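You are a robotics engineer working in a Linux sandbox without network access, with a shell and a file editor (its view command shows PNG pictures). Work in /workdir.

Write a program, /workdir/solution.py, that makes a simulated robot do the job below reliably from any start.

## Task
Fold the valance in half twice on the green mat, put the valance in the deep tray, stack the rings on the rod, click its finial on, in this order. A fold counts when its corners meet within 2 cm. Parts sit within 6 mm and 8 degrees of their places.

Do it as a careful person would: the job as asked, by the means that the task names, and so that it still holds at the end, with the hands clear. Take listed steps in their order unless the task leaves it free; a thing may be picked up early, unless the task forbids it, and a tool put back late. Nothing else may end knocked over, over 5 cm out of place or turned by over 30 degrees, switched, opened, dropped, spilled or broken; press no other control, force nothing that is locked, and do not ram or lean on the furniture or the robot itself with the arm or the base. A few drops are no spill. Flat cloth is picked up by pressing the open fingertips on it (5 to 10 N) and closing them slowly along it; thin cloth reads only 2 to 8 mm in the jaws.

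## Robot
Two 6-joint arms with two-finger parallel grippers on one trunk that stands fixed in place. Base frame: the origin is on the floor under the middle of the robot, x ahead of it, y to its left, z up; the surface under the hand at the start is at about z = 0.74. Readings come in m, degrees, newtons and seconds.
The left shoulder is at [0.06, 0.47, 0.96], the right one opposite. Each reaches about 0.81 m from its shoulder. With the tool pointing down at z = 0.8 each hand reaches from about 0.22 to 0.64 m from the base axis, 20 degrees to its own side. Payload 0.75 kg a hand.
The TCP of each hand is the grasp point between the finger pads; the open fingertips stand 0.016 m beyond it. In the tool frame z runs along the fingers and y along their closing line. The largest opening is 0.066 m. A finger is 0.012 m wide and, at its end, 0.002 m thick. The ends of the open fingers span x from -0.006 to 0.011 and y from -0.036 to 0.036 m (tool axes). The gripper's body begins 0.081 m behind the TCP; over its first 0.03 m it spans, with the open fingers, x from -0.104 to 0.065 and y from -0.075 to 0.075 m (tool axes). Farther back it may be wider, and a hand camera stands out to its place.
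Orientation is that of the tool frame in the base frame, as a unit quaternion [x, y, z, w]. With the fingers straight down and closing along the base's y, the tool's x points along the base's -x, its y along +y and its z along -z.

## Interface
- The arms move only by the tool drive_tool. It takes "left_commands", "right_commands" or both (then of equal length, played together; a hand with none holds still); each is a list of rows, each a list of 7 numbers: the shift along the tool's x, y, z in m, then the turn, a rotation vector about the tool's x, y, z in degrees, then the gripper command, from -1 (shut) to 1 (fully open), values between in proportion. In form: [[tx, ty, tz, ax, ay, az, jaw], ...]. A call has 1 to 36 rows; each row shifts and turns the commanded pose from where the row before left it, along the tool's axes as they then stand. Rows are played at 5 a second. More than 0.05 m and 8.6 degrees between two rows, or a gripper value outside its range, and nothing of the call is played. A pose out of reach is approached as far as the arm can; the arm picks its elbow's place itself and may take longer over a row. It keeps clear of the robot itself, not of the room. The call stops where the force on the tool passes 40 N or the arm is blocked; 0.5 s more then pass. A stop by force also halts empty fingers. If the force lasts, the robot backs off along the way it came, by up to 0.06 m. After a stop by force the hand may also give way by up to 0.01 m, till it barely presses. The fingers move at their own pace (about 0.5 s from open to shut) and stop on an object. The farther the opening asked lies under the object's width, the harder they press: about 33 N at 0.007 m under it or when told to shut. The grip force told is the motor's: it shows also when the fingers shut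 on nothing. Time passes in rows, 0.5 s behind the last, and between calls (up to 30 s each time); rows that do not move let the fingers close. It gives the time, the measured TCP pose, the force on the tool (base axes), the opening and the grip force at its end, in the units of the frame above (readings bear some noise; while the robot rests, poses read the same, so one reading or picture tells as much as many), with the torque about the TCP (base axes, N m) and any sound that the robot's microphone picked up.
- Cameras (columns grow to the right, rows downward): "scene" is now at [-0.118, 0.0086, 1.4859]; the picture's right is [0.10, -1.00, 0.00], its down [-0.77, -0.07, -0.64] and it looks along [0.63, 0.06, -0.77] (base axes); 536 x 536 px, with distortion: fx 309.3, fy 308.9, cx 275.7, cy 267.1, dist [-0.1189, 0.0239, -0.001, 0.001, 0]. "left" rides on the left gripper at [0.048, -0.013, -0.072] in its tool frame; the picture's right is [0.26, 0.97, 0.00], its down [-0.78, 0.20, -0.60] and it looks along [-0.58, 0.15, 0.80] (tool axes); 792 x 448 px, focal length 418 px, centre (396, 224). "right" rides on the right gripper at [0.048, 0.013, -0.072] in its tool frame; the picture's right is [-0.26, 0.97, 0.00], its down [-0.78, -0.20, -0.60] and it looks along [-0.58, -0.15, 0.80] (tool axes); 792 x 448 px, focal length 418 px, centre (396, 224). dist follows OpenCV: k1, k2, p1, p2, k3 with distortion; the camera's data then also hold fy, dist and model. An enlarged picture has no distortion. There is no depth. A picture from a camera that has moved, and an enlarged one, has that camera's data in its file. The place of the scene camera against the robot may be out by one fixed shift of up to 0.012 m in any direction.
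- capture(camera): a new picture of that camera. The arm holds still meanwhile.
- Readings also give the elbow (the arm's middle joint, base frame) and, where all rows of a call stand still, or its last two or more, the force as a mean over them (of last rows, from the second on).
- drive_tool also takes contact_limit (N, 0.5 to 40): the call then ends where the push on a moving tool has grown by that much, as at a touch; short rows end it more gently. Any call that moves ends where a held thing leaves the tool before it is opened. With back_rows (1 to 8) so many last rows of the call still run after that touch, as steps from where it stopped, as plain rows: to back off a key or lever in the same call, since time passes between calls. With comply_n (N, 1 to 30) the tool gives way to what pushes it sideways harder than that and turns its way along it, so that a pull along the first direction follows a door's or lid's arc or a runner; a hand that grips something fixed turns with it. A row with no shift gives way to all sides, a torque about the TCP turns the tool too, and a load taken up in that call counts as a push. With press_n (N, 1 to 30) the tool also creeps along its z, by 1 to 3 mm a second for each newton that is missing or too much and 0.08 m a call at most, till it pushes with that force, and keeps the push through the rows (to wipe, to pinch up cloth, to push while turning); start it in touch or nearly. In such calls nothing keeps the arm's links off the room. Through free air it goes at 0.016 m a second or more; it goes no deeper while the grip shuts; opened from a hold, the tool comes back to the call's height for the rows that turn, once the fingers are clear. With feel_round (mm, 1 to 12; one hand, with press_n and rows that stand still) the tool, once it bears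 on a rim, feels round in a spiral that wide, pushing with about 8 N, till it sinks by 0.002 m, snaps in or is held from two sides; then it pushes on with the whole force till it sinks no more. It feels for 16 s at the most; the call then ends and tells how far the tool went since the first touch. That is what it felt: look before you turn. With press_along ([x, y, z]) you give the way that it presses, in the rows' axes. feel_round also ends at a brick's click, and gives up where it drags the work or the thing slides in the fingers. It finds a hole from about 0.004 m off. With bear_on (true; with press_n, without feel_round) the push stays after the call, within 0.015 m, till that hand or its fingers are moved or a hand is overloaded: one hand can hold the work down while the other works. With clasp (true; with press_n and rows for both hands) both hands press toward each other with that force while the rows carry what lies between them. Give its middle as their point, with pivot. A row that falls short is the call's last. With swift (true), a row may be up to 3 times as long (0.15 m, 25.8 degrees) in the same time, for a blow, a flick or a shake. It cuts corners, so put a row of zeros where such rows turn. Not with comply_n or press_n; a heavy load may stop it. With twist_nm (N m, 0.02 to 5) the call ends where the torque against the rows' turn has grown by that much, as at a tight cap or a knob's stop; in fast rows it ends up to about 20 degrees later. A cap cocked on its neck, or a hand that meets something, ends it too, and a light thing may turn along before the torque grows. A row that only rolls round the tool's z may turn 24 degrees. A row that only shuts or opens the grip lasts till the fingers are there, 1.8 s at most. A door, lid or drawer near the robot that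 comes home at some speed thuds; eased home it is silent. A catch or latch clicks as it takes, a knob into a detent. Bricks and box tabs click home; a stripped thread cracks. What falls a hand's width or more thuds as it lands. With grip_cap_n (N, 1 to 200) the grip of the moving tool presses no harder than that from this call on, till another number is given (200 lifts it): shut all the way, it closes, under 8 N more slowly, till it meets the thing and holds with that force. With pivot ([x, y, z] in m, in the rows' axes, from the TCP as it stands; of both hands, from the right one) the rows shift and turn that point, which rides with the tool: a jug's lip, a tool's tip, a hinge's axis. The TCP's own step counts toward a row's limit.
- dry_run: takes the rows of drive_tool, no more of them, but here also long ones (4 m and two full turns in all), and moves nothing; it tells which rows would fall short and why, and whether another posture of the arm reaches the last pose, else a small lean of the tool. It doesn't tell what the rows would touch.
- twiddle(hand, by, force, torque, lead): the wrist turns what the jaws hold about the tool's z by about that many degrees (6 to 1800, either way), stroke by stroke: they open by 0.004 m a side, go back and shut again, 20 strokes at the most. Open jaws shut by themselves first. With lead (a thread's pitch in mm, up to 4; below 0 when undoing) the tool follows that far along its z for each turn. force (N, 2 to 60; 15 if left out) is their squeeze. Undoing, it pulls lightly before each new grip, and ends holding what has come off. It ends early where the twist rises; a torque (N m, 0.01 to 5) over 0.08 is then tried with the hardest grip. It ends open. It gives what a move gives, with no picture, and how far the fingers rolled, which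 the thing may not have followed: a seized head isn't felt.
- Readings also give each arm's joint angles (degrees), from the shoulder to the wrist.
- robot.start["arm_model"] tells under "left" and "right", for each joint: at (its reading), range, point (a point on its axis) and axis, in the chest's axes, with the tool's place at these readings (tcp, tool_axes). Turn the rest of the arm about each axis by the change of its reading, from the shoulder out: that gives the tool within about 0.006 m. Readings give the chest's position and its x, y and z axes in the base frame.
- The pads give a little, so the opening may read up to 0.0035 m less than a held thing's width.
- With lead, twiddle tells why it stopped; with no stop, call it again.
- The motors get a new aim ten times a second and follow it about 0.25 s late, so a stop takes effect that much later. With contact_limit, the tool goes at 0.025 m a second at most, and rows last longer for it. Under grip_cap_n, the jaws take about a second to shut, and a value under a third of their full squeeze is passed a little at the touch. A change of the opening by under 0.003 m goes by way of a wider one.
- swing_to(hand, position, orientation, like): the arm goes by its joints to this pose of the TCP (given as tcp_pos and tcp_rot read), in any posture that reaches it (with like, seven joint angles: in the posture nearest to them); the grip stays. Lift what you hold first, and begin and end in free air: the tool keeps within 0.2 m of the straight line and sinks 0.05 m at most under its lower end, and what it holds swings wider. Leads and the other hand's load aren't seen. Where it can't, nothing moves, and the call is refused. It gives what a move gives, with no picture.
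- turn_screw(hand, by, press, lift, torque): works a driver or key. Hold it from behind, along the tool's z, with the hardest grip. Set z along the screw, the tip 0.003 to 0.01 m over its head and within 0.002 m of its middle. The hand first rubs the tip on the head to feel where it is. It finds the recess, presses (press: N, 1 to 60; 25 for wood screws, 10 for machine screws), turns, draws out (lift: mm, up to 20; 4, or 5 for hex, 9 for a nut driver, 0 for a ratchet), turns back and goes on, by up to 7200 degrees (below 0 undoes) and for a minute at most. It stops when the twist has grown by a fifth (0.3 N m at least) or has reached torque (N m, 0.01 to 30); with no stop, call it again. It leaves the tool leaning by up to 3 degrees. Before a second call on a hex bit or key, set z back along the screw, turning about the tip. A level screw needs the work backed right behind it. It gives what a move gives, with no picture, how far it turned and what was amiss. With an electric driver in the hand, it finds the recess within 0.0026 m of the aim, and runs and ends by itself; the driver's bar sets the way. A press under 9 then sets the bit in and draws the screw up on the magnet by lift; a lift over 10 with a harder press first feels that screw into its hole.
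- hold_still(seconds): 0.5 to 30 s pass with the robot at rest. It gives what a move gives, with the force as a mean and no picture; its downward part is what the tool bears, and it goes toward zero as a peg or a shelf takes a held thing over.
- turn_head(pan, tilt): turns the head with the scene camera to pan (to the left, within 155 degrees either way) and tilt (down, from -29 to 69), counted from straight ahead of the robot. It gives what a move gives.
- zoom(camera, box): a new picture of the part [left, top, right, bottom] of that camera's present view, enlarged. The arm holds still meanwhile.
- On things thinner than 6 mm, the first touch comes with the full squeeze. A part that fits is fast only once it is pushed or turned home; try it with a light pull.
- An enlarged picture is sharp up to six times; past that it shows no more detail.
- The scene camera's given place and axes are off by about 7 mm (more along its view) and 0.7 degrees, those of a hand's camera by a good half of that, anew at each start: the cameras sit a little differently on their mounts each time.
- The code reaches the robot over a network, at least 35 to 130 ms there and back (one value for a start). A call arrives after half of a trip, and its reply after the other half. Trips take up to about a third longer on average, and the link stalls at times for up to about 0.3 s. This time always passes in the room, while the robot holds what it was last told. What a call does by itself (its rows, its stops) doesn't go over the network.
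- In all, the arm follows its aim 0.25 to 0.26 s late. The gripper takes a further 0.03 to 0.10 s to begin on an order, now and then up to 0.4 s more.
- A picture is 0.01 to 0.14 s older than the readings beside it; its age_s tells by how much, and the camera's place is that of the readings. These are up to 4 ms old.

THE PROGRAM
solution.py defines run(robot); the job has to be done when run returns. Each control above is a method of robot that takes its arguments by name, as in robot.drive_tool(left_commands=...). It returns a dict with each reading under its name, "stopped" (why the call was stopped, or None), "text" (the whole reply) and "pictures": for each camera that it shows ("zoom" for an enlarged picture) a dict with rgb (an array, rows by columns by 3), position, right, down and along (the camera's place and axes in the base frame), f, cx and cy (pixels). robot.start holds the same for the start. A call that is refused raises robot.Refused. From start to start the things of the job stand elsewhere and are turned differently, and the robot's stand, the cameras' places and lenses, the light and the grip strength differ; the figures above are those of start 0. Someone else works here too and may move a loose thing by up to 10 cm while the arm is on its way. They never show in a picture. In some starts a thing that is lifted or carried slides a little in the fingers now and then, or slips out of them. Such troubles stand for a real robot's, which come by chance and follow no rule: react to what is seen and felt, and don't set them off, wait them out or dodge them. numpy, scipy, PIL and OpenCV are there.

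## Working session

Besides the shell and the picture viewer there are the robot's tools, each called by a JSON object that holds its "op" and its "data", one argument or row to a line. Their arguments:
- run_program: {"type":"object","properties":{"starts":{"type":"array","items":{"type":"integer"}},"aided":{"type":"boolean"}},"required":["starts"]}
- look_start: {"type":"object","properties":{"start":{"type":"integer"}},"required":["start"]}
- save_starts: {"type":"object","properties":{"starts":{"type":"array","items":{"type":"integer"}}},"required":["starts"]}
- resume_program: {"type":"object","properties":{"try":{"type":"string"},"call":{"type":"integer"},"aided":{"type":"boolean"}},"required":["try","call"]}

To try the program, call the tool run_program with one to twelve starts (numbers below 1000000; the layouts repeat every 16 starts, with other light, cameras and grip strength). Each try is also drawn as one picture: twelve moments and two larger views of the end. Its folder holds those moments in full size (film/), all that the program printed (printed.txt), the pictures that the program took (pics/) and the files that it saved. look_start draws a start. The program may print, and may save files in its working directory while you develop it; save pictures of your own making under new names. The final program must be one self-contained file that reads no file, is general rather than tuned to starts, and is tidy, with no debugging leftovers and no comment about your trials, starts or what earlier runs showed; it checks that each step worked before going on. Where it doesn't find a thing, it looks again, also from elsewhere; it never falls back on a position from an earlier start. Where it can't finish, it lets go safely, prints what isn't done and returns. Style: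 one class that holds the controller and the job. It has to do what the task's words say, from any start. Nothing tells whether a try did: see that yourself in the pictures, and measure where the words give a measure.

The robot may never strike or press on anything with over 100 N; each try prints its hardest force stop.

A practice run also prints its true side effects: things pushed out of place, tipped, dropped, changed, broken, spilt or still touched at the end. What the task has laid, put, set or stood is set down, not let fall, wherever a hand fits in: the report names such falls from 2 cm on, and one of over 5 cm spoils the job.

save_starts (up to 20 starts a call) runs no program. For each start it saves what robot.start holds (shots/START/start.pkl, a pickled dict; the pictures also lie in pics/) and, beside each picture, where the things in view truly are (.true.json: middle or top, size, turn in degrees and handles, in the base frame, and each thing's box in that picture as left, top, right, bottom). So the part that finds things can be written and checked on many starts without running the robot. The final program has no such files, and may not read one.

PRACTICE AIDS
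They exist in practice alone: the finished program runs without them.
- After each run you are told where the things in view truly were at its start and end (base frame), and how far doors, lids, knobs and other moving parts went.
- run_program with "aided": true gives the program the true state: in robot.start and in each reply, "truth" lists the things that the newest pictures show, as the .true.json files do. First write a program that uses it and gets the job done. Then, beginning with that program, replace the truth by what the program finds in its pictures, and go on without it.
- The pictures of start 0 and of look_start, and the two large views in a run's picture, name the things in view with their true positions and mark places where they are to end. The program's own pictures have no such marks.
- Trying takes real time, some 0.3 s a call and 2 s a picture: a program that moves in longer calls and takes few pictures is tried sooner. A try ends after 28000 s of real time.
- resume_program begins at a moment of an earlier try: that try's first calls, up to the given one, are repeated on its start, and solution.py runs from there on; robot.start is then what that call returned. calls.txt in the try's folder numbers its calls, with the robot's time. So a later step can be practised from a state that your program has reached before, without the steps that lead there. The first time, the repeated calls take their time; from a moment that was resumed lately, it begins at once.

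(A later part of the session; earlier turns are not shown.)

View /workdir/v/t.png

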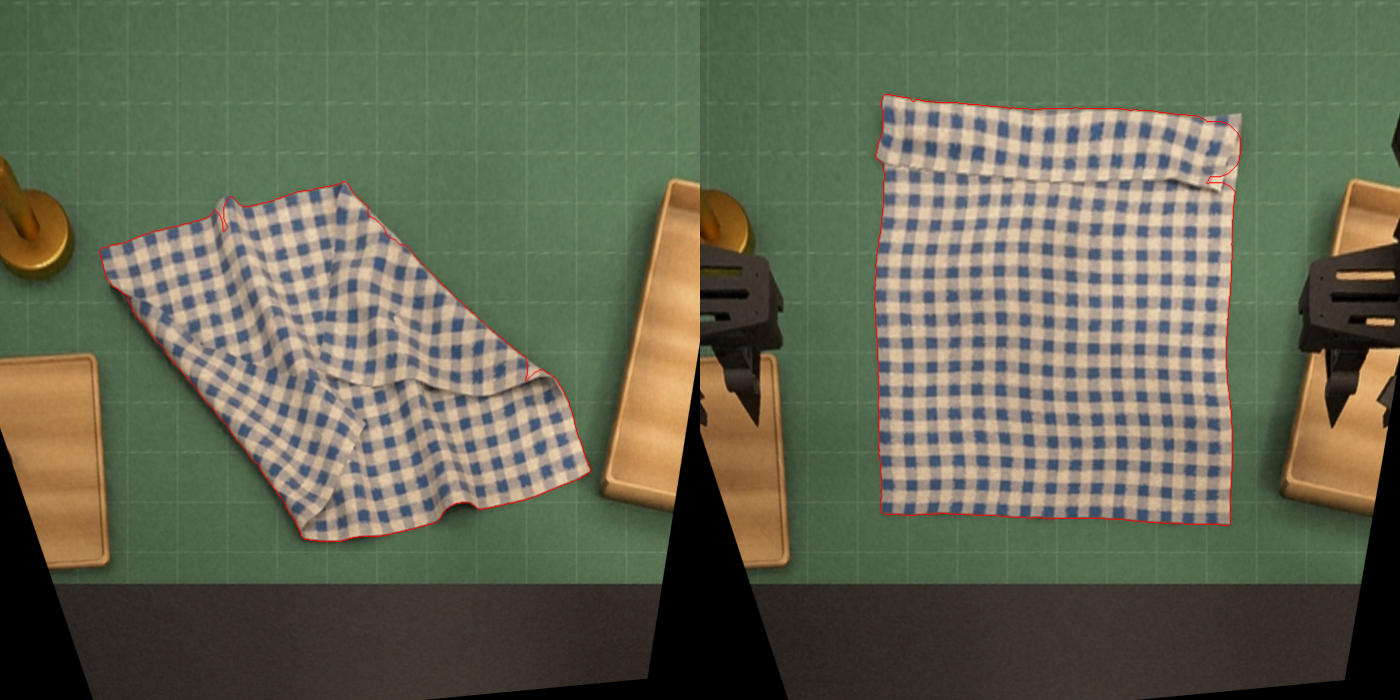

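```bash
cd /workdir && ls && wc -l src/*.py dev.py && cat mk.sh && cat src/00_head.py src/10_geom.py src/20_cam.py
```

```text
__pycache__
base.py
dev.py
e1.py
e10.py
e11.py
e12.py
e2.py
e3.py
e4.py
e5.py
e6.py
e7.py
e8.py
e9.py
fitarm.py
grid.py
mk.sh
pics
runs
sheet.py
shots
solution.py
src
start0
t.py
t_cal.py
t_cl.py
t_col.py
t_fr.py
tips.py
tools.py
v
   49 src/00_head.py
   47 src/10_geom.py
  103 src/20_cam.py
   91 src/30_arm.py
   99 src/40_move.py
   62 src/50_look.py
   41 src/55_find.py
   48 src/60_cloth.py
  100 dev.py
  640 total
#!/bin/bash
# mk.sh exp.py : development build
cd /workdir; cat src/[0-8]*.py dev.py $1 > solution.py; python3 -m py_compile solution.py
"""Open out and fold a valance, lay it in the deep tray, stack the rings on the rod, click the finial on.

All places are kept in the frame of the cutting mat, whose printed grid serves to correct the
cameras and, through the hand cameras, the arms.  Poses are 4 x 4 matrices; a hand's pose is that
of the point between its fingertips.
"""
import cv2
import numpy as np
from scipy import ndimage
from scipy.optimize import least_squares
from scipy.spatial.transform import Rotation

HANDS = ("left", "right")
UP = np.array([0.0, 0.0, 1.0])
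MAT_Z = 0.74
GRID = 0.05
MAX_GAP = 0.066
TIP = np.array([0.003, 0.0, 0.016])   # middle of the fingertips in the tool frame
PLEAT = 0.031                         # length of cloth that a pinch gathers
PINCH_GAP = 0.042
PRESS = 0.002                         # how far below the surface the fingertips are sent, for 5 to 10 N
REACH = 0.578                         # shoulder to wrist, with the elbow still a little bent


class Failed(Exception):
    """A step could not be finished."""


class Job:
    def __init__(self, robot):
        self.robot = robot
        self.state = robot.start
        self.phase = None                                  # where the grid's lines lie
        self.scene_error = np.eye(4)
        self.scene_known = False
        self.shoulder, self.links = {}, {}
        for hand in HANDS:
            model = robot.start["arm_model"][hand]
            points = np.array([model["point"][i] for i in (1, 3, 5)] + [model["tcp"]])
            self.shoulder[hand] = points[0] + robot.start["chest position"]
            self.links[hand] = np.linalg.norm(np.diff(points, axis=0), axis=1)
        self.errors = {hand: np.zeros(19) for hand in HANDS}
        self.sightings = {hand: [] for hand in HANDS}
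        self.tip_pixels = {}
        self.command = {hand: self.reading(hand) for hand in HANDS}
        self.goal = {hand: self.where(hand) for hand in HANDS}
        self.adrift = set(HANDS)                           # hands whose command isn't known exactly
        self.gap = {hand: MAX_GAP for hand in HANDS}

    # ------------------------------------------------------------------ geometry

    @staticmethod
    def pose(position=(0, 0, 0), axes=np.eye(3)):
        pose = np.eye(4)
        pose[:3, :3], pose[:3, 3] = axes, position
        return pose

    @staticmethod
    def turn(vector):
        return cv2.Rodrigues(np.asarray(vector, float))[0]

    @staticmethod
    def turn_of(axes):
        return Rotation.from_matrix(axes).as_rotvec()

    @staticmethod
    def unit(vector):
        vector = np.asarray(vector, float)
        return vector / max(np.linalg.norm(vector), 1e-12)

    @staticmethod
    def at(point, height):
        """The point over the given one at this height above the mat."""
        return np.array([point[0], point[1], MAT_Z + height])

    @staticmethod
    def left_of(direction):
        return np.array([-direction[1], direction[0]])

    def shifted(self, pose, shift):
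        return self.pose(pose[:3, 3] + shift, pose[:3, :3])

    def between(self, first, second, part):
        turn = self.turn_of(second[:3, :3] @ first[:3, :3].T)
        return self.pose(first[:3, 3] + part * (second[:3, 3] - first[:3, 3]),
                         self.turn(part * turn) @ first[:3, :3])

    def apart(self, first, second):
        """Distance and angle in degrees between two poses."""
        return (np.linalg.norm(second[:3, 3] - first[:3, 3]),
                np.degrees(np.linalg.norm(self.turn_of(first[:3, :3].T @ second[:3, :3]))))

    def downward(self, position, yaw=0.0, lean=0.0, roll=0.0):
        """Fingers down, the hand camera looking along yaw; the fingertips lean that way and roll to the left of it."""
        return self.pose(position, Rotation.from_euler("ZXY", [yaw, roll, 180 - lean], degrees=True).as_matrix())

    # ------------------------------------------------------------------ cameras

    def camera_pose(self, picture):
        axes = np.stack([picture["right"], picture["down"], picture["along"]], axis=1)
        return self.pose(picture["position"], Rotation.from_matrix(axes).as_matrix())

    @staticmethod
    def rays(view, pixels):
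        """Directions of pixels in the camera's own axes."""
        pixels = np.asarray(pixels, float).reshape(-1, 2) + 0.5
        return np.c_[(pixels - (view["cx"], view["cy"])) / view["f"], np.ones(len(pixels))]

    @staticmethod
    def project(view, points):
        local = (np.asarray(points, float) - view["pose"][:3, 3]) @ view["pose"][:3, :3]
        depth = np.maximum(local[..., 2:], 1e-3)
        return local[..., :2] / depth * view["f"] + (view["cx"] - 0.5, view["cy"] - 0.5)

    def on_level(self, view, pixels, height):
        """Where the rays of pixels meet the level at this height above the mat."""
        rays = self.rays(view, pixels) @ view["pose"][:3, :3].T
        origin = view["pose"][:3, 3]
        return origin + rays * (MAT_Z + height - origin[2]) / np.minimum(rays[:, 2:], -1e-3)

    @staticmethod
    def is_mat(rgb):
        red, green, blue = cv2.split(cv2.GaussianBlur(rgb.astype(np.float32), (0, 0), 0.8) + 2)
        return (green > 1.08 * red) & (green > 1.08 * blue) & (green > 22)

    def grid_marks(self, view):
        """Rays to the middles of the mat's lines, and the normals of the planes that hold the lines."""
        inside = ndimage.binary_erosion(self.is_mat(view["rgb"]), iterations=5)
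        if inside.sum() < 500:
            return np.zeros((0, 3)), np.zeros((0, 3))
        level = np.log(view["rgb"].astype(np.float32).sum(axis=2) + 30)
        gx, gy, gxx, gxy, gyy = (ndimage.gaussian_filter(level, 1.6, order=order)
                                 for order in ((0, 1), (1, 0), (0, 2), (1, 1), (2, 0)))
        weight = np.hypot((gxx - gyy) / 2, gxy) * inside * (gxx + gyy < 0)
        angle = np.arctan2(-cv2.GaussianBlur(2 * gxy * weight, (0, 0), 3),
                           -cv2.GaussianBlur((gxx - gyy) * weight, (0, 0), 3)) / 2
        nx, ny = np.cos(angle), np.sin(angle)
        bend = gxx * nx * nx + 2 * gxy * nx * ny + gyy * ny * ny
        offset = -(gx * nx + gy * ny) / np.minimum(bend, -1e-9)
        crest = inside & (bend < -3 * np.median(np.abs(bend[inside]))) & (np.abs(offset) < 0.6)
        _, labels, stats, _ = cv2.connectedComponentsWithStats(crest.astype(np.uint8))
        crest &= (stats[:, 4] >= 10)[labels]
        rows, columns = np.nonzero(crest)
        pixels = np.c_[columns + (offset * nx)[crest], rows + (offset * ny)[crest]]
        rays = self.rays(view, pixels)
        normals = np.cross(rays, self.rays(view, pixels + np.c_[-ny[crest], nx[crest]]))
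        return rays, normals / np.linalg.norm(normals, axis=1, keepdims=True)

    def level_by_grid(self, rays, normals, axes):
        """Camera axes in which the mat's lines run along x and y."""
        for width in (0.12, 0.08, 0.05, 0.04, 0.03, 0.03):
            turned = normals @ axes.T
            along = np.eye(3)[(np.abs(turned[:, 1]) < np.abs(turned[:, 0])).astype(int)]
            miss = (turned * along).sum(axis=1)
            weight = ((rays @ axes.T)[:, 2] < -0.3) / (1 + (miss / width) ** 2) ** 2
            slope = np.cross(turned, along)
            step = np.linalg.solve(slope.T @ (slope * weight[:, None]) + 0.3 * np.eye(3), slope.T @ (weight * miss))
            axes = self.turn(-step) @ axes
        return axes

    def fit_grid(self, views, guess, rough):
        """The pose near the guess from which the views show the mat's grid, or None."""
        rays, normals = (np.vstack(part) for part in zip(*map(self.grid_marks, views)))
        if len(rays) < 300:
            return None
        axes = self.level_by_grid(rays, normals, guess[:3, :3]) if rough else guess[:3, :3]
        turned = np.abs(normals @ axes.T)[:, :2]
        keep = (turned.min(axis=1) < 0.12) & ((rays @ axes.T)[:, 2] < -0.35)
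        rays, across = rays[keep], turned[keep].argmax(axis=1)
        if np.bincount(across, minlength=2).min() < 100:
            return None
        each, sides = np.arange(len(rays)), np.eye(3)[across]
        down = rays @ axes.T
        spread = down[:, :2] / -down[:, 2:]
        heights = guess[2, 3] - MAT_Z + np.arange(-0.025, 0.025, 0.001)
        waves = np.exp(2j * np.pi / GRID * np.outer(heights, spread[each, across]) - (spread ** 2).sum(axis=1) / 2)
        sums = waves @ sides[:, :2]
        best = np.abs(sums).sum(axis=1).argmax()
        place = np.r_[-np.angle(sums[best]) * GRID / (2 * np.pi), heights[best]]
        for width in (8, 6, 4, 3, 2, 1.5, 1, 1):
            down = rays @ axes.T
            spread = down[:, :2] / -down[:, 2:]
            slant = spread[each, across]
            miss = (place[across] + place[2] * slant + GRID / 2) % GRID - GRID / 2
            pixel = place[2] * np.sqrt((1 + (spread ** 2).sum(axis=1)) * (1 + slant ** 2)) / views[0]["f"]
            weight = 1 / (pixel * (1 + (miss / width / np.maximum(0.001, 0.7 * pixel)) ** 2)) ** 2
            push = place[2] * (sides + np.outer(slant, UP)) / -down[:, 2:]
            slope = np.c_[np.cross(down, push), sides[:, :2], slant]
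            normal = slope.T @ (slope * weight[:, None]) + 1e3 * np.eye(6)
            step = -np.linalg.solve(normal, slope.T @ (weight * miss))
            axes, place = self.turn(step[:3]) @ axes, place + step[3:]
        doubt = np.sqrt(np.diag(np.linalg.inv(normal)))
        if np.mean(np.abs(miss) < 1.2 * pixel) < 0.9 or doubt[:3].max() > 0.002 or doubt[3:].max() > 0.0012:
            return None
        if self.phase is None:
            self.phase = guess[:2, 3] - place[:2]
        shift = (place[:2] + self.phase - guess[:2, 3] + GRID / 2) % GRID - GRID / 2
        return self.pose(self.at(guess[:2, 3] + shift, place[2]), axes)
```

```bash
cd /workdir && cat src/30_arm.py src/40_move.py src/50_look.py
```

```text
    # ------------------------------------------------------------------ arm model

    def reading(self, hand):
        return self.pose(self.state[hand + "_tcp_pos"], Rotation.from_quat(self.state[hand + "_tcp_rot"]).as_matrix())

    def joints(self, hand, tool):
        """Axis of each joint, and a point on it, with the tool at this pose and the elbow up."""
        upper, fore, palm = self.links[hand]
        shoulder, wrist = self.shoulder[hand], tool[:3, 3] - palm * tool[:3, 2]
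        span = min(np.linalg.norm(wrist - shoulder), upper + fore - 1e-4)
        out = self.unit(wrist - shoulder)
        hinge = self.unit(np.cross(UP, out))
        foot = (span ** 2 + upper ** 2 - fore ** 2) / (2 * span)
        elbow = shoulder + foot * out + np.sqrt(max(upper ** 2 - foot ** 2, 0)) * np.cross(out, hinge)
        forearm = self.unit(wrist - elbow)
        return [(UP, shoulder), (hinge, shoulder), (hinge, elbow), (forearm, wrist),
                (self.unit(np.cross(forearm, tool[:3, 2])), wrist), (tool[:3, 2], wrist)]

    def arm_error(self, hand, joints, errors):
        """The motion that takes the tool from where it is read to where it is."""
        shoulder, elbow = joints[0][1], joints[2][1]
        tilt = self.turn([*errors[9:11], 0])
        motion = self.pose(shoulder - tilt @ shoulder + errors[6:9], tilt)
        stretch = {2: errors[11] * self.unit(elbow - shoulder), 3: errors[12] * joints[3][0]}
        for index, (axis, point) in enumerate(joints):
            turn = self.turn(axis * errors[index])
            motion = motion @ self.pose(point - turn @ point + stretch.get(index, 0), turn)
        return motion

    def true_pose(self, hand, read):
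        return self.arm_error(hand, self.joints(hand, read), self.errors[hand]) @ read @ self.pose(TIP)

    def command_for(self, hand, pose):
        tool = read = pose @ self.pose(-TIP)
        for _ in range(4):
            read = np.linalg.inv(self.arm_error(hand, self.joints(hand, read), self.errors[hand])) @ tool
        return read

    def where(self, hand):
        return self.true_pose(hand, self.reading(hand))

    def mounted(self, mount, errors):
        """The hand camera's true pose in the tool frame, from the one that is told."""
        return self.pose(mount[:3, 3] + errors[13:16], self.turn(errors[16:19]) @ mount[:3, :3])

    def fit_arm(self, hand):
        """Joint offsets, link lengths and camera mount that explain all that the hand camera has seen."""
        usual = np.repeat([0.03, 0.06, 0.008, 0.005, 0.001, 0.005, 0.007], [3, 3, 3, 2, 2, 3, 3])

        def misses(errors):
            parts = [errors / usual]
            for read, joints, mount, seen in self.sightings[hand]:
                camera = self.arm_error(hand, joints, errors) @ read @ self.mounted(mount, errors)
                parts += [(camera[:3, 3] - seen[:3, 3]) / 0.0004,
                          cv2.Rodrigues(camera[:3, :3] @ seen[:3, :3].T)[0].ravel() / 0.0015]
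            if hand in self.tip_pixels:
                view, pixels = self.tip_pixels[hand]
                camera = dict(view, pose=self.mounted(view["mount"], errors))
                parts.append((self.project(camera, self.tip_corners(hand)) - pixels).ravel() / 2)
            return np.concatenate(parts)

        wanted = self.command_for(hand, self.goal[hand])
        self.errors[hand] = least_squares(misses, self.errors[hand], x_scale=usual, loss="soft_l1", f_scale=2,
                                          max_nfev=15).x
        self.goal[hand] = self.true_pose(hand, wanted)

    @staticmethod
    def tip_corners(hand):
        """The four inner corners of the open fingertips in the tool frame."""
        side = (MAX_GAP / 2 + 0.0006) * (1 if hand == "left" else -1)
        return TIP + [(0.0048, -side, 0), (-0.0048, -side, 0), (0.0048, side, 0), (-0.0048, side, 0)]

    def find_tips(self, hand, views):
        """Find the open fingertips: what stays dark in views of different backgrounds."""
        rgb = np.array([cv2.GaussianBlur(view["rgb"], (0, 0), 0.7) for view in views], np.float32)
        green = np.sort(rgb[..., 1] - 0.5 * rgb[..., 0], axis=0)[-2]
        dark = green < 0.55 * np.median(green[:60])
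        flip = 1 if hand == "left" else -1
        expected = self.project(dict(views[0], pose=self.mounted(views[0]["mount"], self.errors[hand])),
                                self.tip_corners(hand))
        rows, columns = np.nonzero(ndimage.binary_opening(dark))
        points, pixels = np.c_[columns, rows], []
        for near, way in zip(expected, ((1, -1), (1, 0.25), (-0.3, -1), (-1, -0.15))):
            close = points[np.abs(points - near).max(axis=1) < 55]
            if not len(close):
                return
            score = close @ (way[0] * flip, way[1])
            pixels.append(close[score > score.max() - 0.7].mean(axis=0))
        if np.abs(pixels - expected).max() < 45:
            self.tip_pixels[hand] = ({key: views[0][key] for key in ("f", "cx", "cy", "mount")}, np.array(pixels))

    # ------------------------------------------------------------------ moving

    def joint_change(self, joints, start, end):
        """The small turns of the joints that take the tool from start to end."""
        columns = [np.r_[np.cross(axis, start[:3, 3] - point), axis] for axis, point in joints]
        motion = np.r_[end[:3, 3] - start[:3, 3], self.turn_of(end[:3, :3] @ start[:3, :3].T)]
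        return np.linalg.lstsq(np.transpose(columns), motion, rcond=3e-3)[0]

    @staticmethod
    def slack(joints):
        """How far each joint rests from its command after turning forward, and after turning back."""
        weight = joints[5][1] + 0.1 * joints[5][0]
        arm, forearm = (np.linalg.norm((weight - joints[index][1])[:2]) for index in (1, 2))
        sag = [0, min(2.8 * arm - 0.24, 1.2), np.clip(7.7 * forearm - 1.5, 0.4, 1.4), 0, 0, 0.05]
        friction = [np.interp(arm, (0.35, 0.6), (0.35, 0.15)), min(0.1 + 1.3 * arm, 0.78), 0.5, 0.2, 0.18, 0.35]
        return np.radians(np.subtract(sag, friction)), np.radians(np.add(sag, friction))

    def commands(self, hand, poses, insist):
        """Commands that lead the poses by as much as the joints will stay behind."""
        last, command, commands = self.reading(hand), self.command[hand], []
        lag = self.joint_change(self.joints(hand, last), command, last)
        for pose in poses:
            if pose is not None:
                wanted = self.command_for(hand, pose)
                joints = self.joints(hand, wanted)
                low, high = self.slack(joints)
                if insist:
                    low, high = np.minimum(low, lag), np.maximum(high, lag)
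                lag = np.clip(lag - 8 * self.joint_change(joints, last, wanted), low, high)
                led = self.arm_error(hand, joints, np.r_[-lag, np.zeros(13)]) @ wanted
                length, angle = self.apart(command, led)
                last, command = wanted, self.between(command, led, 1 / max(1, length / 0.049, angle / 8.4))
            commands.append(command)
        return commands

    def row(self, start, end, gap):
        shift = start[:3, :3].T @ (end[:3, 3] - start[:3, 3])
        turn = np.degrees(self.turn_of(start[:3, :3].T @ end[:3, :3]))
        return [float(value) for value in (*shift, *turn, np.clip(2 * gap / MAX_GAP - 1, -1, 1))]

    def play(self, steps, insist=False, **options):
        """Play one call of (pose, gap) steps for each hand named; no pose holds still.  True if it ran to its end."""
        rows, ends = {}, {}
        for hand, own in steps.items():
            poses, gaps = zip(*own)
            commands = [self.command[hand]] + self.commands(hand, poses, insist)
            rows[hand + "_commands"] = [self.row(*step) for step in zip(commands, commands[1:], gaps)]
            ends[hand] = commands[-1]
        self.state = self.robot.drive_tool(**rows, **options)
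        whole = not self.state["stopped"] and "out of reach" not in self.state["text"]
        for hand, own in steps.items():
            self.gap[hand] = own[-1][1]
            if whole and "press_n" not in options:
                self.command[hand] = ends[hand]
                self.goal[hand] = ([self.goal[hand]] + [pose for pose, _ in own if pose is not None])[-1]
            else:
                self.command[hand], self.goal[hand] = self.reading(hand), self.where(hand)
                self.adrift.add(hand)
        return whole

    def move(self, paths, speed=0.2, gap=None, rest=0, **options):
        """Take the hands together through their lists of poses, the jaws going to gap on the way."""
        poses = {hand: [self.goal[hand]] + (path if isinstance(path, list) else [path]) for hand, path in paths.items()}
        steps = {hand: [] for hand in paths}
        for leg in range(len(next(iter(poses.values()))) - 1):
            length, angle = np.max([self.apart(*own[leg:leg + 2]) for own in poses.values()], axis=0)
            count = int(np.ceil(max(1, angle / 7.5, 5 * length / speed) - 1e-3))
            for hand, own in poses.items():
                steps[hand] += [(self.between(own[leg], own[leg + 1], (index + 1) / count),
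                                 self.gap[hand] if gap is None else gap) for index in range(count)]
        steps = {hand: own + own[-1:] * rest for hand, own in steps.items()}
        for first in range(0, len(next(iter(steps.values()))), 36):
            if not self.play({hand: own[first:first + 36] for hand, own in steps.items()}, **options):
                return False
        return True

    def settle(self, hands, within=0.001, tries=3):
        """Take out what the joints' friction has left between the hands and their goals."""
        for _ in range(tries):
            off = [hand for hand in hands if self.apart(self.where(hand), self.goal[hand])[0] > within]
            if not off:
                break
            self.play({hand: [(self.goal[hand], self.gap[hand])] for hand in off}, insist=True)

    def grip(self, hands, gap, rows=1, **options):
        """Bring the jaws to this gap, evenly over so many rows."""
        return self.play({hand: [(None, own) for own in np.linspace(self.gap[hand], gap, rows + 1)[1:]]
                          for hand in hands}, **options)

    def anchor(self, hand):
        """After a stop the robot's command isn't known exactly; in free air, set it anew."""
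        if hand in self.adrift:
            command = self.command_for(hand, self.goal[hand])
            self.state = self.robot.swing_to(hand=hand, position=command[:3, 3].tolist(),
                                             orientation=Rotation.from_matrix(command[:3, :3]).as_quat().tolist(),
                                             like=list(map(float, self.state[hand + "_joint angles"])))
            self.command[hand] = command
            self.adrift.remove(hand)

    # ------------------------------------------------------------------ looking

    def hand_view(self, hand, learn=True):
        """A picture of a hand's camera with its true pose; the grid in it improves the arm's model."""
        picture = self.robot.capture(camera=hand)["pictures"][hand]
        read, told = self.reading(hand), self.camera_pose(picture)
        mount, joints = np.linalg.inv(read) @ told, self.joints(hand, read)
        guess = self.arm_error(hand, joints, self.errors[hand]) @ read @ self.mounted(mount, self.errors[hand])
        view = dict(picture, mount=mount, pose=guess)
        seen = self.fit_grid([view], guess, rough=len(self.sightings[hand]) < 2)
        if seen is not None:
            view["pose"] = seen
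            if learn:
                self.sightings[hand].append((read, joints, mount, seen))
                self.fit_arm(hand)
        return view

    def scene_view(self, centre, size):
        """An enlarged picture of the scene camera that is about size wide at centre."""
        head = self.head
        local = (centre - head["pose"][:3, 3]) @ head["pose"][:3, :3]
        lens = np.array([[head["f"], 0, head["cx"]], [0, head.get("fy", head["f"]), head["cy"]], [0, 0, 1]])
        middle = cv2.projectPoints(local[None], np.zeros(3), np.zeros(3), lens, head.get("dist"))[0].ravel()
        limits = np.array(head["rgb"].shape[1::-1])
        half = np.clip(size / 2 * head["f"] / local[2], limits.min() / 12, limits.min() / 2)
        middle = np.clip(middle, half, limits - half)
        box = [int(round(value)) for value in (*(middle - half), *(middle + half))]
        picture = self.robot.zoom(camera="scene", box=box)["pictures"]["zoom"]
        return dict(picture, pose=self.camera_pose(picture) @ self.scene_error)

    def top_view(self, view, centre, size, height=0.0, pixel=0.001):
        """The view redrawn from above, and the place on the mat of each of its pixels."""
        steps = (np.arange(int(size / pixel)) + 0.5) * pixel - size / 2
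        places = np.stack(np.meshgrid(centre[0] - steps, centre[1] - steps, indexing="ij"), axis=-1)
        pixels = self.project(view, np.dstack([places, np.full(places.shape[:2], MAT_Z + height)])).astype(np.float32)
        return cv2.remap(view["rgb"], pixels[..., 0], pixels[..., 1], cv2.INTER_LINEAR), places

    def rest_pose(self, hand):
        side = 1 if hand == "left" else -1
        return self.downward(self.at((0.24, 0.44 * side), 0.3), -15 * side)

    def calibrate(self):
        """Show each hand camera the mat from several poses, then set the scene camera right."""
        self.head = dict(self.robot.start["pictures"]["scene"])
        self.head["pose"] = self.camera_pose(self.head)
        views = {hand: [] for hand in HANDS}
        for hand in HANDS:
            self.anchor(hand)
        for x, y, height, yaw, lean in ((0.34, 0.18, 0.19, 10, 0), (0.56, 0.17, 0.15, -25, 25), (0.56, 0.3, 0.16, -70, 0),
                                        (0.42, 0.4, 0.15, -110, 0), (0.3, 0.3, 0.15, -45, -12)):
            self.move({hand: self.downward(self.at((x, y * side), height), yaw * side, lean)
                       for hand, side in zip(HANDS, (1, -1))}, gap=MAX_GAP, rest=1)
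            for hand in HANDS:
                views[hand].append(self.hand_view(hand))
        for hand in HANDS:
            self.find_tips(hand, views[hand])
            self.fit_arm(hand)
        self.move({hand: self.rest_pose(hand) for hand in HANDS})
        views = [self.scene_view(self.at(centre, 0), 0.5) for centre in ((0.5, 0.3), (0.55, -0.15))]
        seen = self.fit_grid(views, views[0]["pose"], rough=False)
        self.scene_error = np.linalg.inv(views[0]["pose"]) @ seen
```

```bash
cd /workdir && cat src/55_find.py src/60_cloth.py dev.py
```

```text
    # ------------------------------------------------------------------ finding things

    @staticmethod
    def disc(radius):
        return cv2.getStructuringElement(cv2.MORPH_ELLIPSE, (2 * int(radius) + 1,) * 2)

    def colours(self, rgb):
        """Red, green and blue as multiples of the mat's."""
        smooth, mat = cv2.GaussianBlur(rgb.astype(np.float32), (0, 0), 0.8) + 2, self.is_mat(rgb)
        if mat.sum() < 200:
            raise Failed("the mat is not in view")
        return cv2.split(smooth / np.median(smooth[mat], axis=0))

    def cloth_mask(self, rgb):
        """The valance in a top view: blue checks and the pale ones next to them."""
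        red, green, blue = self.colours(rgb)
        checks = ndimage.binary_opening((blue > 1.45 * red) & (blue > 1.3 * green), iterations=2)
        mask = (green ** 2 < 0.8 * red * blue) & (blue > 0.68 * red) & ((blue > 0.7) | (blue > 1.3 * red))
        mask &= ndimage.distance_transform_edt(~checks) < 24
        labels, count = ndimage.label(ndimage.binary_opening(ndimage.binary_fill_holes(mask)))
        if not count or checks.sum() < 300:
            return None
        return labels == 1 + np.argmax(ndimage.sum(checks, labels, np.arange(count) + 1))

    def see_cloth(self, centre, size):
        """The valance's outline on the mat, counterclockwise, and the top view that shows it."""
        for centre, size in ((centre, size), ((0.48, 0.0), 1.0)):
            rgb, places = self.top_view(self.scene_view(self.at(centre, 0), size), centre, size, 0.003)
            mask = self.cloth_mask(rgb)
            if mask is not None and not (mask[[0, -1]].any() or mask[:, [0, -1]].any()):
                break
        if mask is None:
            raise Failed("the valance is not in view")
        contour = max(cv2.findContours(mask.astype(np.uint8), cv2.RETR_EXTERNAL, cv2.CHAIN_APPROX_NONE)[0], key=len)
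        return {"outline": places[contour[:, 0, 1], contour[:, 0, 0]], "rgb": rgb, "mask": mask, "places": places}

    def extreme(self, outline, direction):
        """The tip of an outline in this direction."""
        score = outline @ self.unit(direction)
        return outline[score > score.max() - 0.0015].mean(axis=0) + 0.0015 * self.unit(direction)

    # ------------------------------------------------------------------ handling cloth

    def wrist_span(self, hand, pose):
        return np.linalg.norm(pose[:3, 3] - (self.links[hand][2] + TIP[2]) * pose[:3, 2] - self.shoulder[hand])

    def reachable(self, hand, pose, axis=None):
        """The pose, leaning about a level axis by as much as the arm needs to reach it."""
        if axis is None:
            axis = self.unit(np.cross(pose[:3, 3] - self.shoulder[hand], UP))
        for lean in np.radians(np.arange(0, 60, 1)):
            leaning = self.pose(pose[:3, 3], self.turn(lean * axis) @ pose[:3, :3])
            if self.wrist_span(hand, leaning) <= REACH:
                break
        return leaning

    def across(self, hand, point, closing, lean=0.0):
        """A pose at the point whose fingers close along this direction, leaning outward as needed."""
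        ahead = self.left_of(closing)
        ahead = ahead * np.sign(ahead @ (point - self.shoulder[hand])[:2])
        pose = self.downward(point, np.degrees(np.arctan2(ahead[1], ahead[0])), lean)
        return self.reachable(hand, pose, -pose[:3, 1])

    def shut(self, poses, gap, rows):
        """Move the hands evenly to the poses while the jaws go to gap."""
        parts = np.linspace(0, 1, rows + 1)[1:]
        return self.play({hand: [(self.between(self.goal[hand], pose, part), self.gap[hand] + part * (gap - self.gap[hand]))
                                 for part in parts] for hand, pose in poses.items()})

    def pinch(self, holds, floor=0.0, lean=0.0):
        """Pleat up the cloth at each hand's (point on an edge, inward direction); the inner finger stays put."""
        down, shut = {}, {}
        for hand, (edge, inward) in holds.items():
            pose = self.across(hand, self.at(edge + (PLEAT - PINCH_GAP / 2) * inward, floor), inward, lean)
            down[hand] = self.shifted(pose, (0.005 * np.linalg.norm(pose[:2, 2]) - PRESS) * UP)
            shut[hand] = self.shifted(down[hand], np.r_[PINCH_GAP / 2 * inward, 0])
        self.move({hand: [self.shifted(pose, height * UP) for height in (0.09, 0.03)] for hand, pose in down.items()},
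                  gap=PINCH_GAP)
        self.move(down, speed=0.05)
        if not self.shut(shut, 0.0, 7):
            self.shut(shut, 0.0, 3)

    def let_go(self, outward):
        """Open the outer fingers away from the inner ones, so that the pleats unfold outward, and rise."""
        self.shut({hand: self.shifted(self.goal[hand], np.r_[PINCH_GAP / 2 * way, 0]) for hand, way in outward.items()},
                  PINCH_GAP, 4)
        self.move({hand: self.shifted(self.goal[hand], np.r_[0.01 * way, 0.08]) for hand, way in outward.items()},
                  speed=0.12)


# ---- development harness
import pickle, time, os
np.set_printoptions(precision=1, suppress=True, linewidth=200)
class Spy:
    def __init__(s, r, n=0): s.r=r; s.n=n; s.start=r.start; s.Refused=r.Refused; s.last=r.start
    def __getattr__(s, k):
        f=getattr(s.r,k)
        def g(**kw):
            s.n+=1; s.last=f(**kw); return s.last
        return g
class Dev(Job):
    verbose=True
    def play(self, steps, **o):
        t0=time.time()
        ok=super().play(steps, **o)
        if self.verbose or not ok:
            for h in steps:
                w=self.where(h); g=self.goal[h]
                print(f"#{self.robot.n} t={self.state['t']:.0f} ({time.time()-t0:.0f}s) {h[0]} n={len(steps[h])} at",(w[:3,3]-[0,0,MAT_Z])*1000,'err',(w-g)[:3,3]*1000,np.degrees(self.turn_of(w[:3,:3]@g[:3,:3].T)),'F',self.state[h+'_contact_force'],f"gap {self.state[h+'_finger_gap']*1000:.1f} {self.state[h+'_grasp_force']}",o or '',self.state['stopped'] or '')
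        extra=[l for l in self.state['text'].split('\n') if not l.startswith(('t:','left_','right_','chest','head pan','left joints allow','right joints allow'))]
        if extra: print('    TEXT',extra)
        return ok
    def checkpoint(self,name):
        d={k:v for k,v in self.__dict__.items() if k not in('robot',)}
        d['_n']=self.robot.n
        pickle.dump(d,open(f'ck_{name}.pkl','wb')); print('CHECKPOINT',name,'call',self.robot.n)
    @classmethod
    def restore(cls,robot,path):
        d=pickle.load(open(path,'rb')); j=cls.__new__(cls); j.robot=Spy(robot,d.pop('_n')); j.__dict__.update(d); return j
    def truth(self,name='valance'):
        return [t for t in self.robot.last.get('truth',[]) if t['name']==name]
    def off(self):
        return np.r_[(self.phase-[0.002,0.0275]+0.025)%0.05-0.025,0]
    def tc(self,label=''):
        t=self.truth()
        if not t: return None
        c=np.array(t[0]['own_corners'])+self.off()
        print('TRUTH',label,((c-[0,0,MAT_Z])*1000).round().astype(int).tolist(),'top',t[0]['top_z'],'open',t[0].get('lies_open'),{k:v for k,v in t[0].items() if k not in('name','centre','corners','top_z','own_corners','lies_open','box')} or '')
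        return c
    def snap(self,name,centre=(0.45,0.05),size=0.7,hands=()):
        self.shots=getattr(self,'shots',0)+1
        if size:
            v=self.scene_view(self.at(centre,0),size); cv2.imwrite(f's{self.shots:02d}_{name}.png',v['rgb'][...,::-1]); pickle.dump(v,open(f's{self.shots:02d}_{name}.pkl','wb'))
            c=self.tc(name)
        for h in hands:
            v=self.hand_view(h,learn=False); cv2.imwrite(f's{self.shots:02d}_{name}_{h[0]}.png',v['rgb'][...,::-1]); pickle.dump(v,open(f's{self.shots:02d}_{name}_{h[0]}.pkl','wb'))
        return c if size else None
    def report(self):
        for h in HANDS:
            e=self.errors[h]; print(h,len(self.sightings[h]),h in self.tip_pixels,np.degrees(e[:6]),e[6:9]*1e3,np.degrees(e[9:11]),e[11:13]*1e3,e[13:16]*1e3,np.degrees(e[16:]))
        print('phase',self.phase*1000,'scene',self.head['pose'][:3,:3]@self.scene_error[:3,3]*1000,np.degrees(self.turn_of(self.scene_error[:3,:3])))
    def pair(self,x,h,w,lean=20,tilt=0,y=0.0,turn=0):
        d=np.array([-np.sin(np.radians(turn)),np.cos(np.radians(turn))])
        return {hd:self.downward(self.at(np.array([x,y])+s*w/2*d,h),turn-90*s,lean,tilt*s) for hd,s in zip(HANDS,(1,-1))}
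    def tour(self,*pp,**o):
        return self.move({h:[p[h] for p in pp] for h in pp[0]},**o)
    def ptest(self,name,V,lift=0.1,back=0.03,hrel=0.006,pics=True):
        # V[hand]=(a,b,phi,opening,depth)
        c=self.tc('before'); P={}; K={'left':3,'right':0}
        u=self.unit(c[3][:2]-c[0][:2]); f=np.array([u[1],-u[0]]); y0=np.degrees(np.arctan2(f[1],f[0]))
        for h,(a,b,phi,g,d) in V.items():
            s=1 if h=='left' else -1
            P[h]=(c[K[h]][:2]+a*f-s*b*u,y0+s*(phi if phi<70 else phi-180))
        at=lambda z,x=0:{h:self.downward(self.at(p+x*f,z[h] if isinstance(z,dict) else z),yaw) for h,(p,yaw) in P.items()}
        v=self.verbose; self.verbose=False
        self.tour(at(0.06)); self.play({h:[(at(0.02)[h],V[h][3])]*2 for h in V})
        self.move(at({h:-V[h][4] for h in V}),speed=0.05)
        def rel(l):
            c=np.array(self.truth()[0]['own_corners'])+self.off()
            for h in V:
                w=self.where(h)[:3,3]; d=c[K[h]]-w; s=1 if h=='left' else -1
                print(f"{name} {h[0]} {l:6s} corner-tip",np.array([d[:2]@f,-s*d[:2]@u,d[2]])*1000,'tip h',round((w[2]-MAT_Z)*1000,1),'Fz',self.state[h+'_contact_force'][2],f"gap {self.state[h+'_finger_gap']*1000:.1f}",self.state[h+'_grasp_force'])
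        self.robot.capture(camera='scene'); rel('down')
        if not self.grip(list(V),0.0,6): self.grip(list(V),0.0,2)
        self.move(at(lift,back),speed=0.1)
        self.snap(name,(0.4,0),0,V); self.robot.capture(camera='scene'); rel('lifted')
        self.tour(at(0.04,0.005),at(hrel),speed=0.1)
        self.grip(list(V),0.03,3); w={h:self.where(h)[:3,3] for h in V}
        self.move(at(0.12),speed=0.15)
        self.robot.capture(camera='scene'); c=np.array(self.truth()[0]['own_corners'])+self.off()
        for h in V:
            d=c[K[h]]-w[h]; s=1 if h=='left' else -1; print(f"{name} {h[0]} landed corner-tip",np.array([d[:2]@f,-s*d[:2]@u,c[K[h]][2]-MAT_Z])*1000)
        self.verbose=v
    def ends(self,mid,heading,h,span,roll=0):
        f=np.array([np.cos(np.radians(heading)),np.sin(np.radians(heading))]); out={}
        for hd,s in zip(HANDS,(1,-1)):
            R=self.turn(np.radians(heading)*UP)@self.held[hd]
            inward=self.unit(f-s*self.left_of(f)); R=self.turn(np.radians(roll)*np.cross(np.r_[inward,0],UP))@R
            out[hd]=self.reachable(hd,self.pose(self.at(np.array(mid)+s*span/2*self.left_of(f),h),R))
        return out
    def take(self,heading):
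        self.held={h:self.turn(-np.radians(heading)*UP)@self.goal[h][:3,:3] for h in HANDS}
        return np.linalg.norm((self.goal['left']-self.goal['right'])[:2,3])
    def rel(self,label,pairs):
        self.robot.capture(camera='scene'); c=np.array(self.truth()[0]['own_corners'])+self.off()
        print(label,[(h[0],k,((c[k]-self.where(h)[:3,3])*1000).round().tolist()) for h,k in pairs])
    def landed(self,label,pairs,f):
        c=np.array(self.truth()[0]['own_corners'])+self.off(); u=self.left_of(f)
        print(label,'top-bottom (along, inward, up)',[(np.array([(c[a]-c[b])[:2]@f,-s*(c[a]-c[b])[:2]@u,(c[a]-c[b])[2]])*1000).round().tolist() for (a,b),s in zip(pairs,(1,-1))])
```

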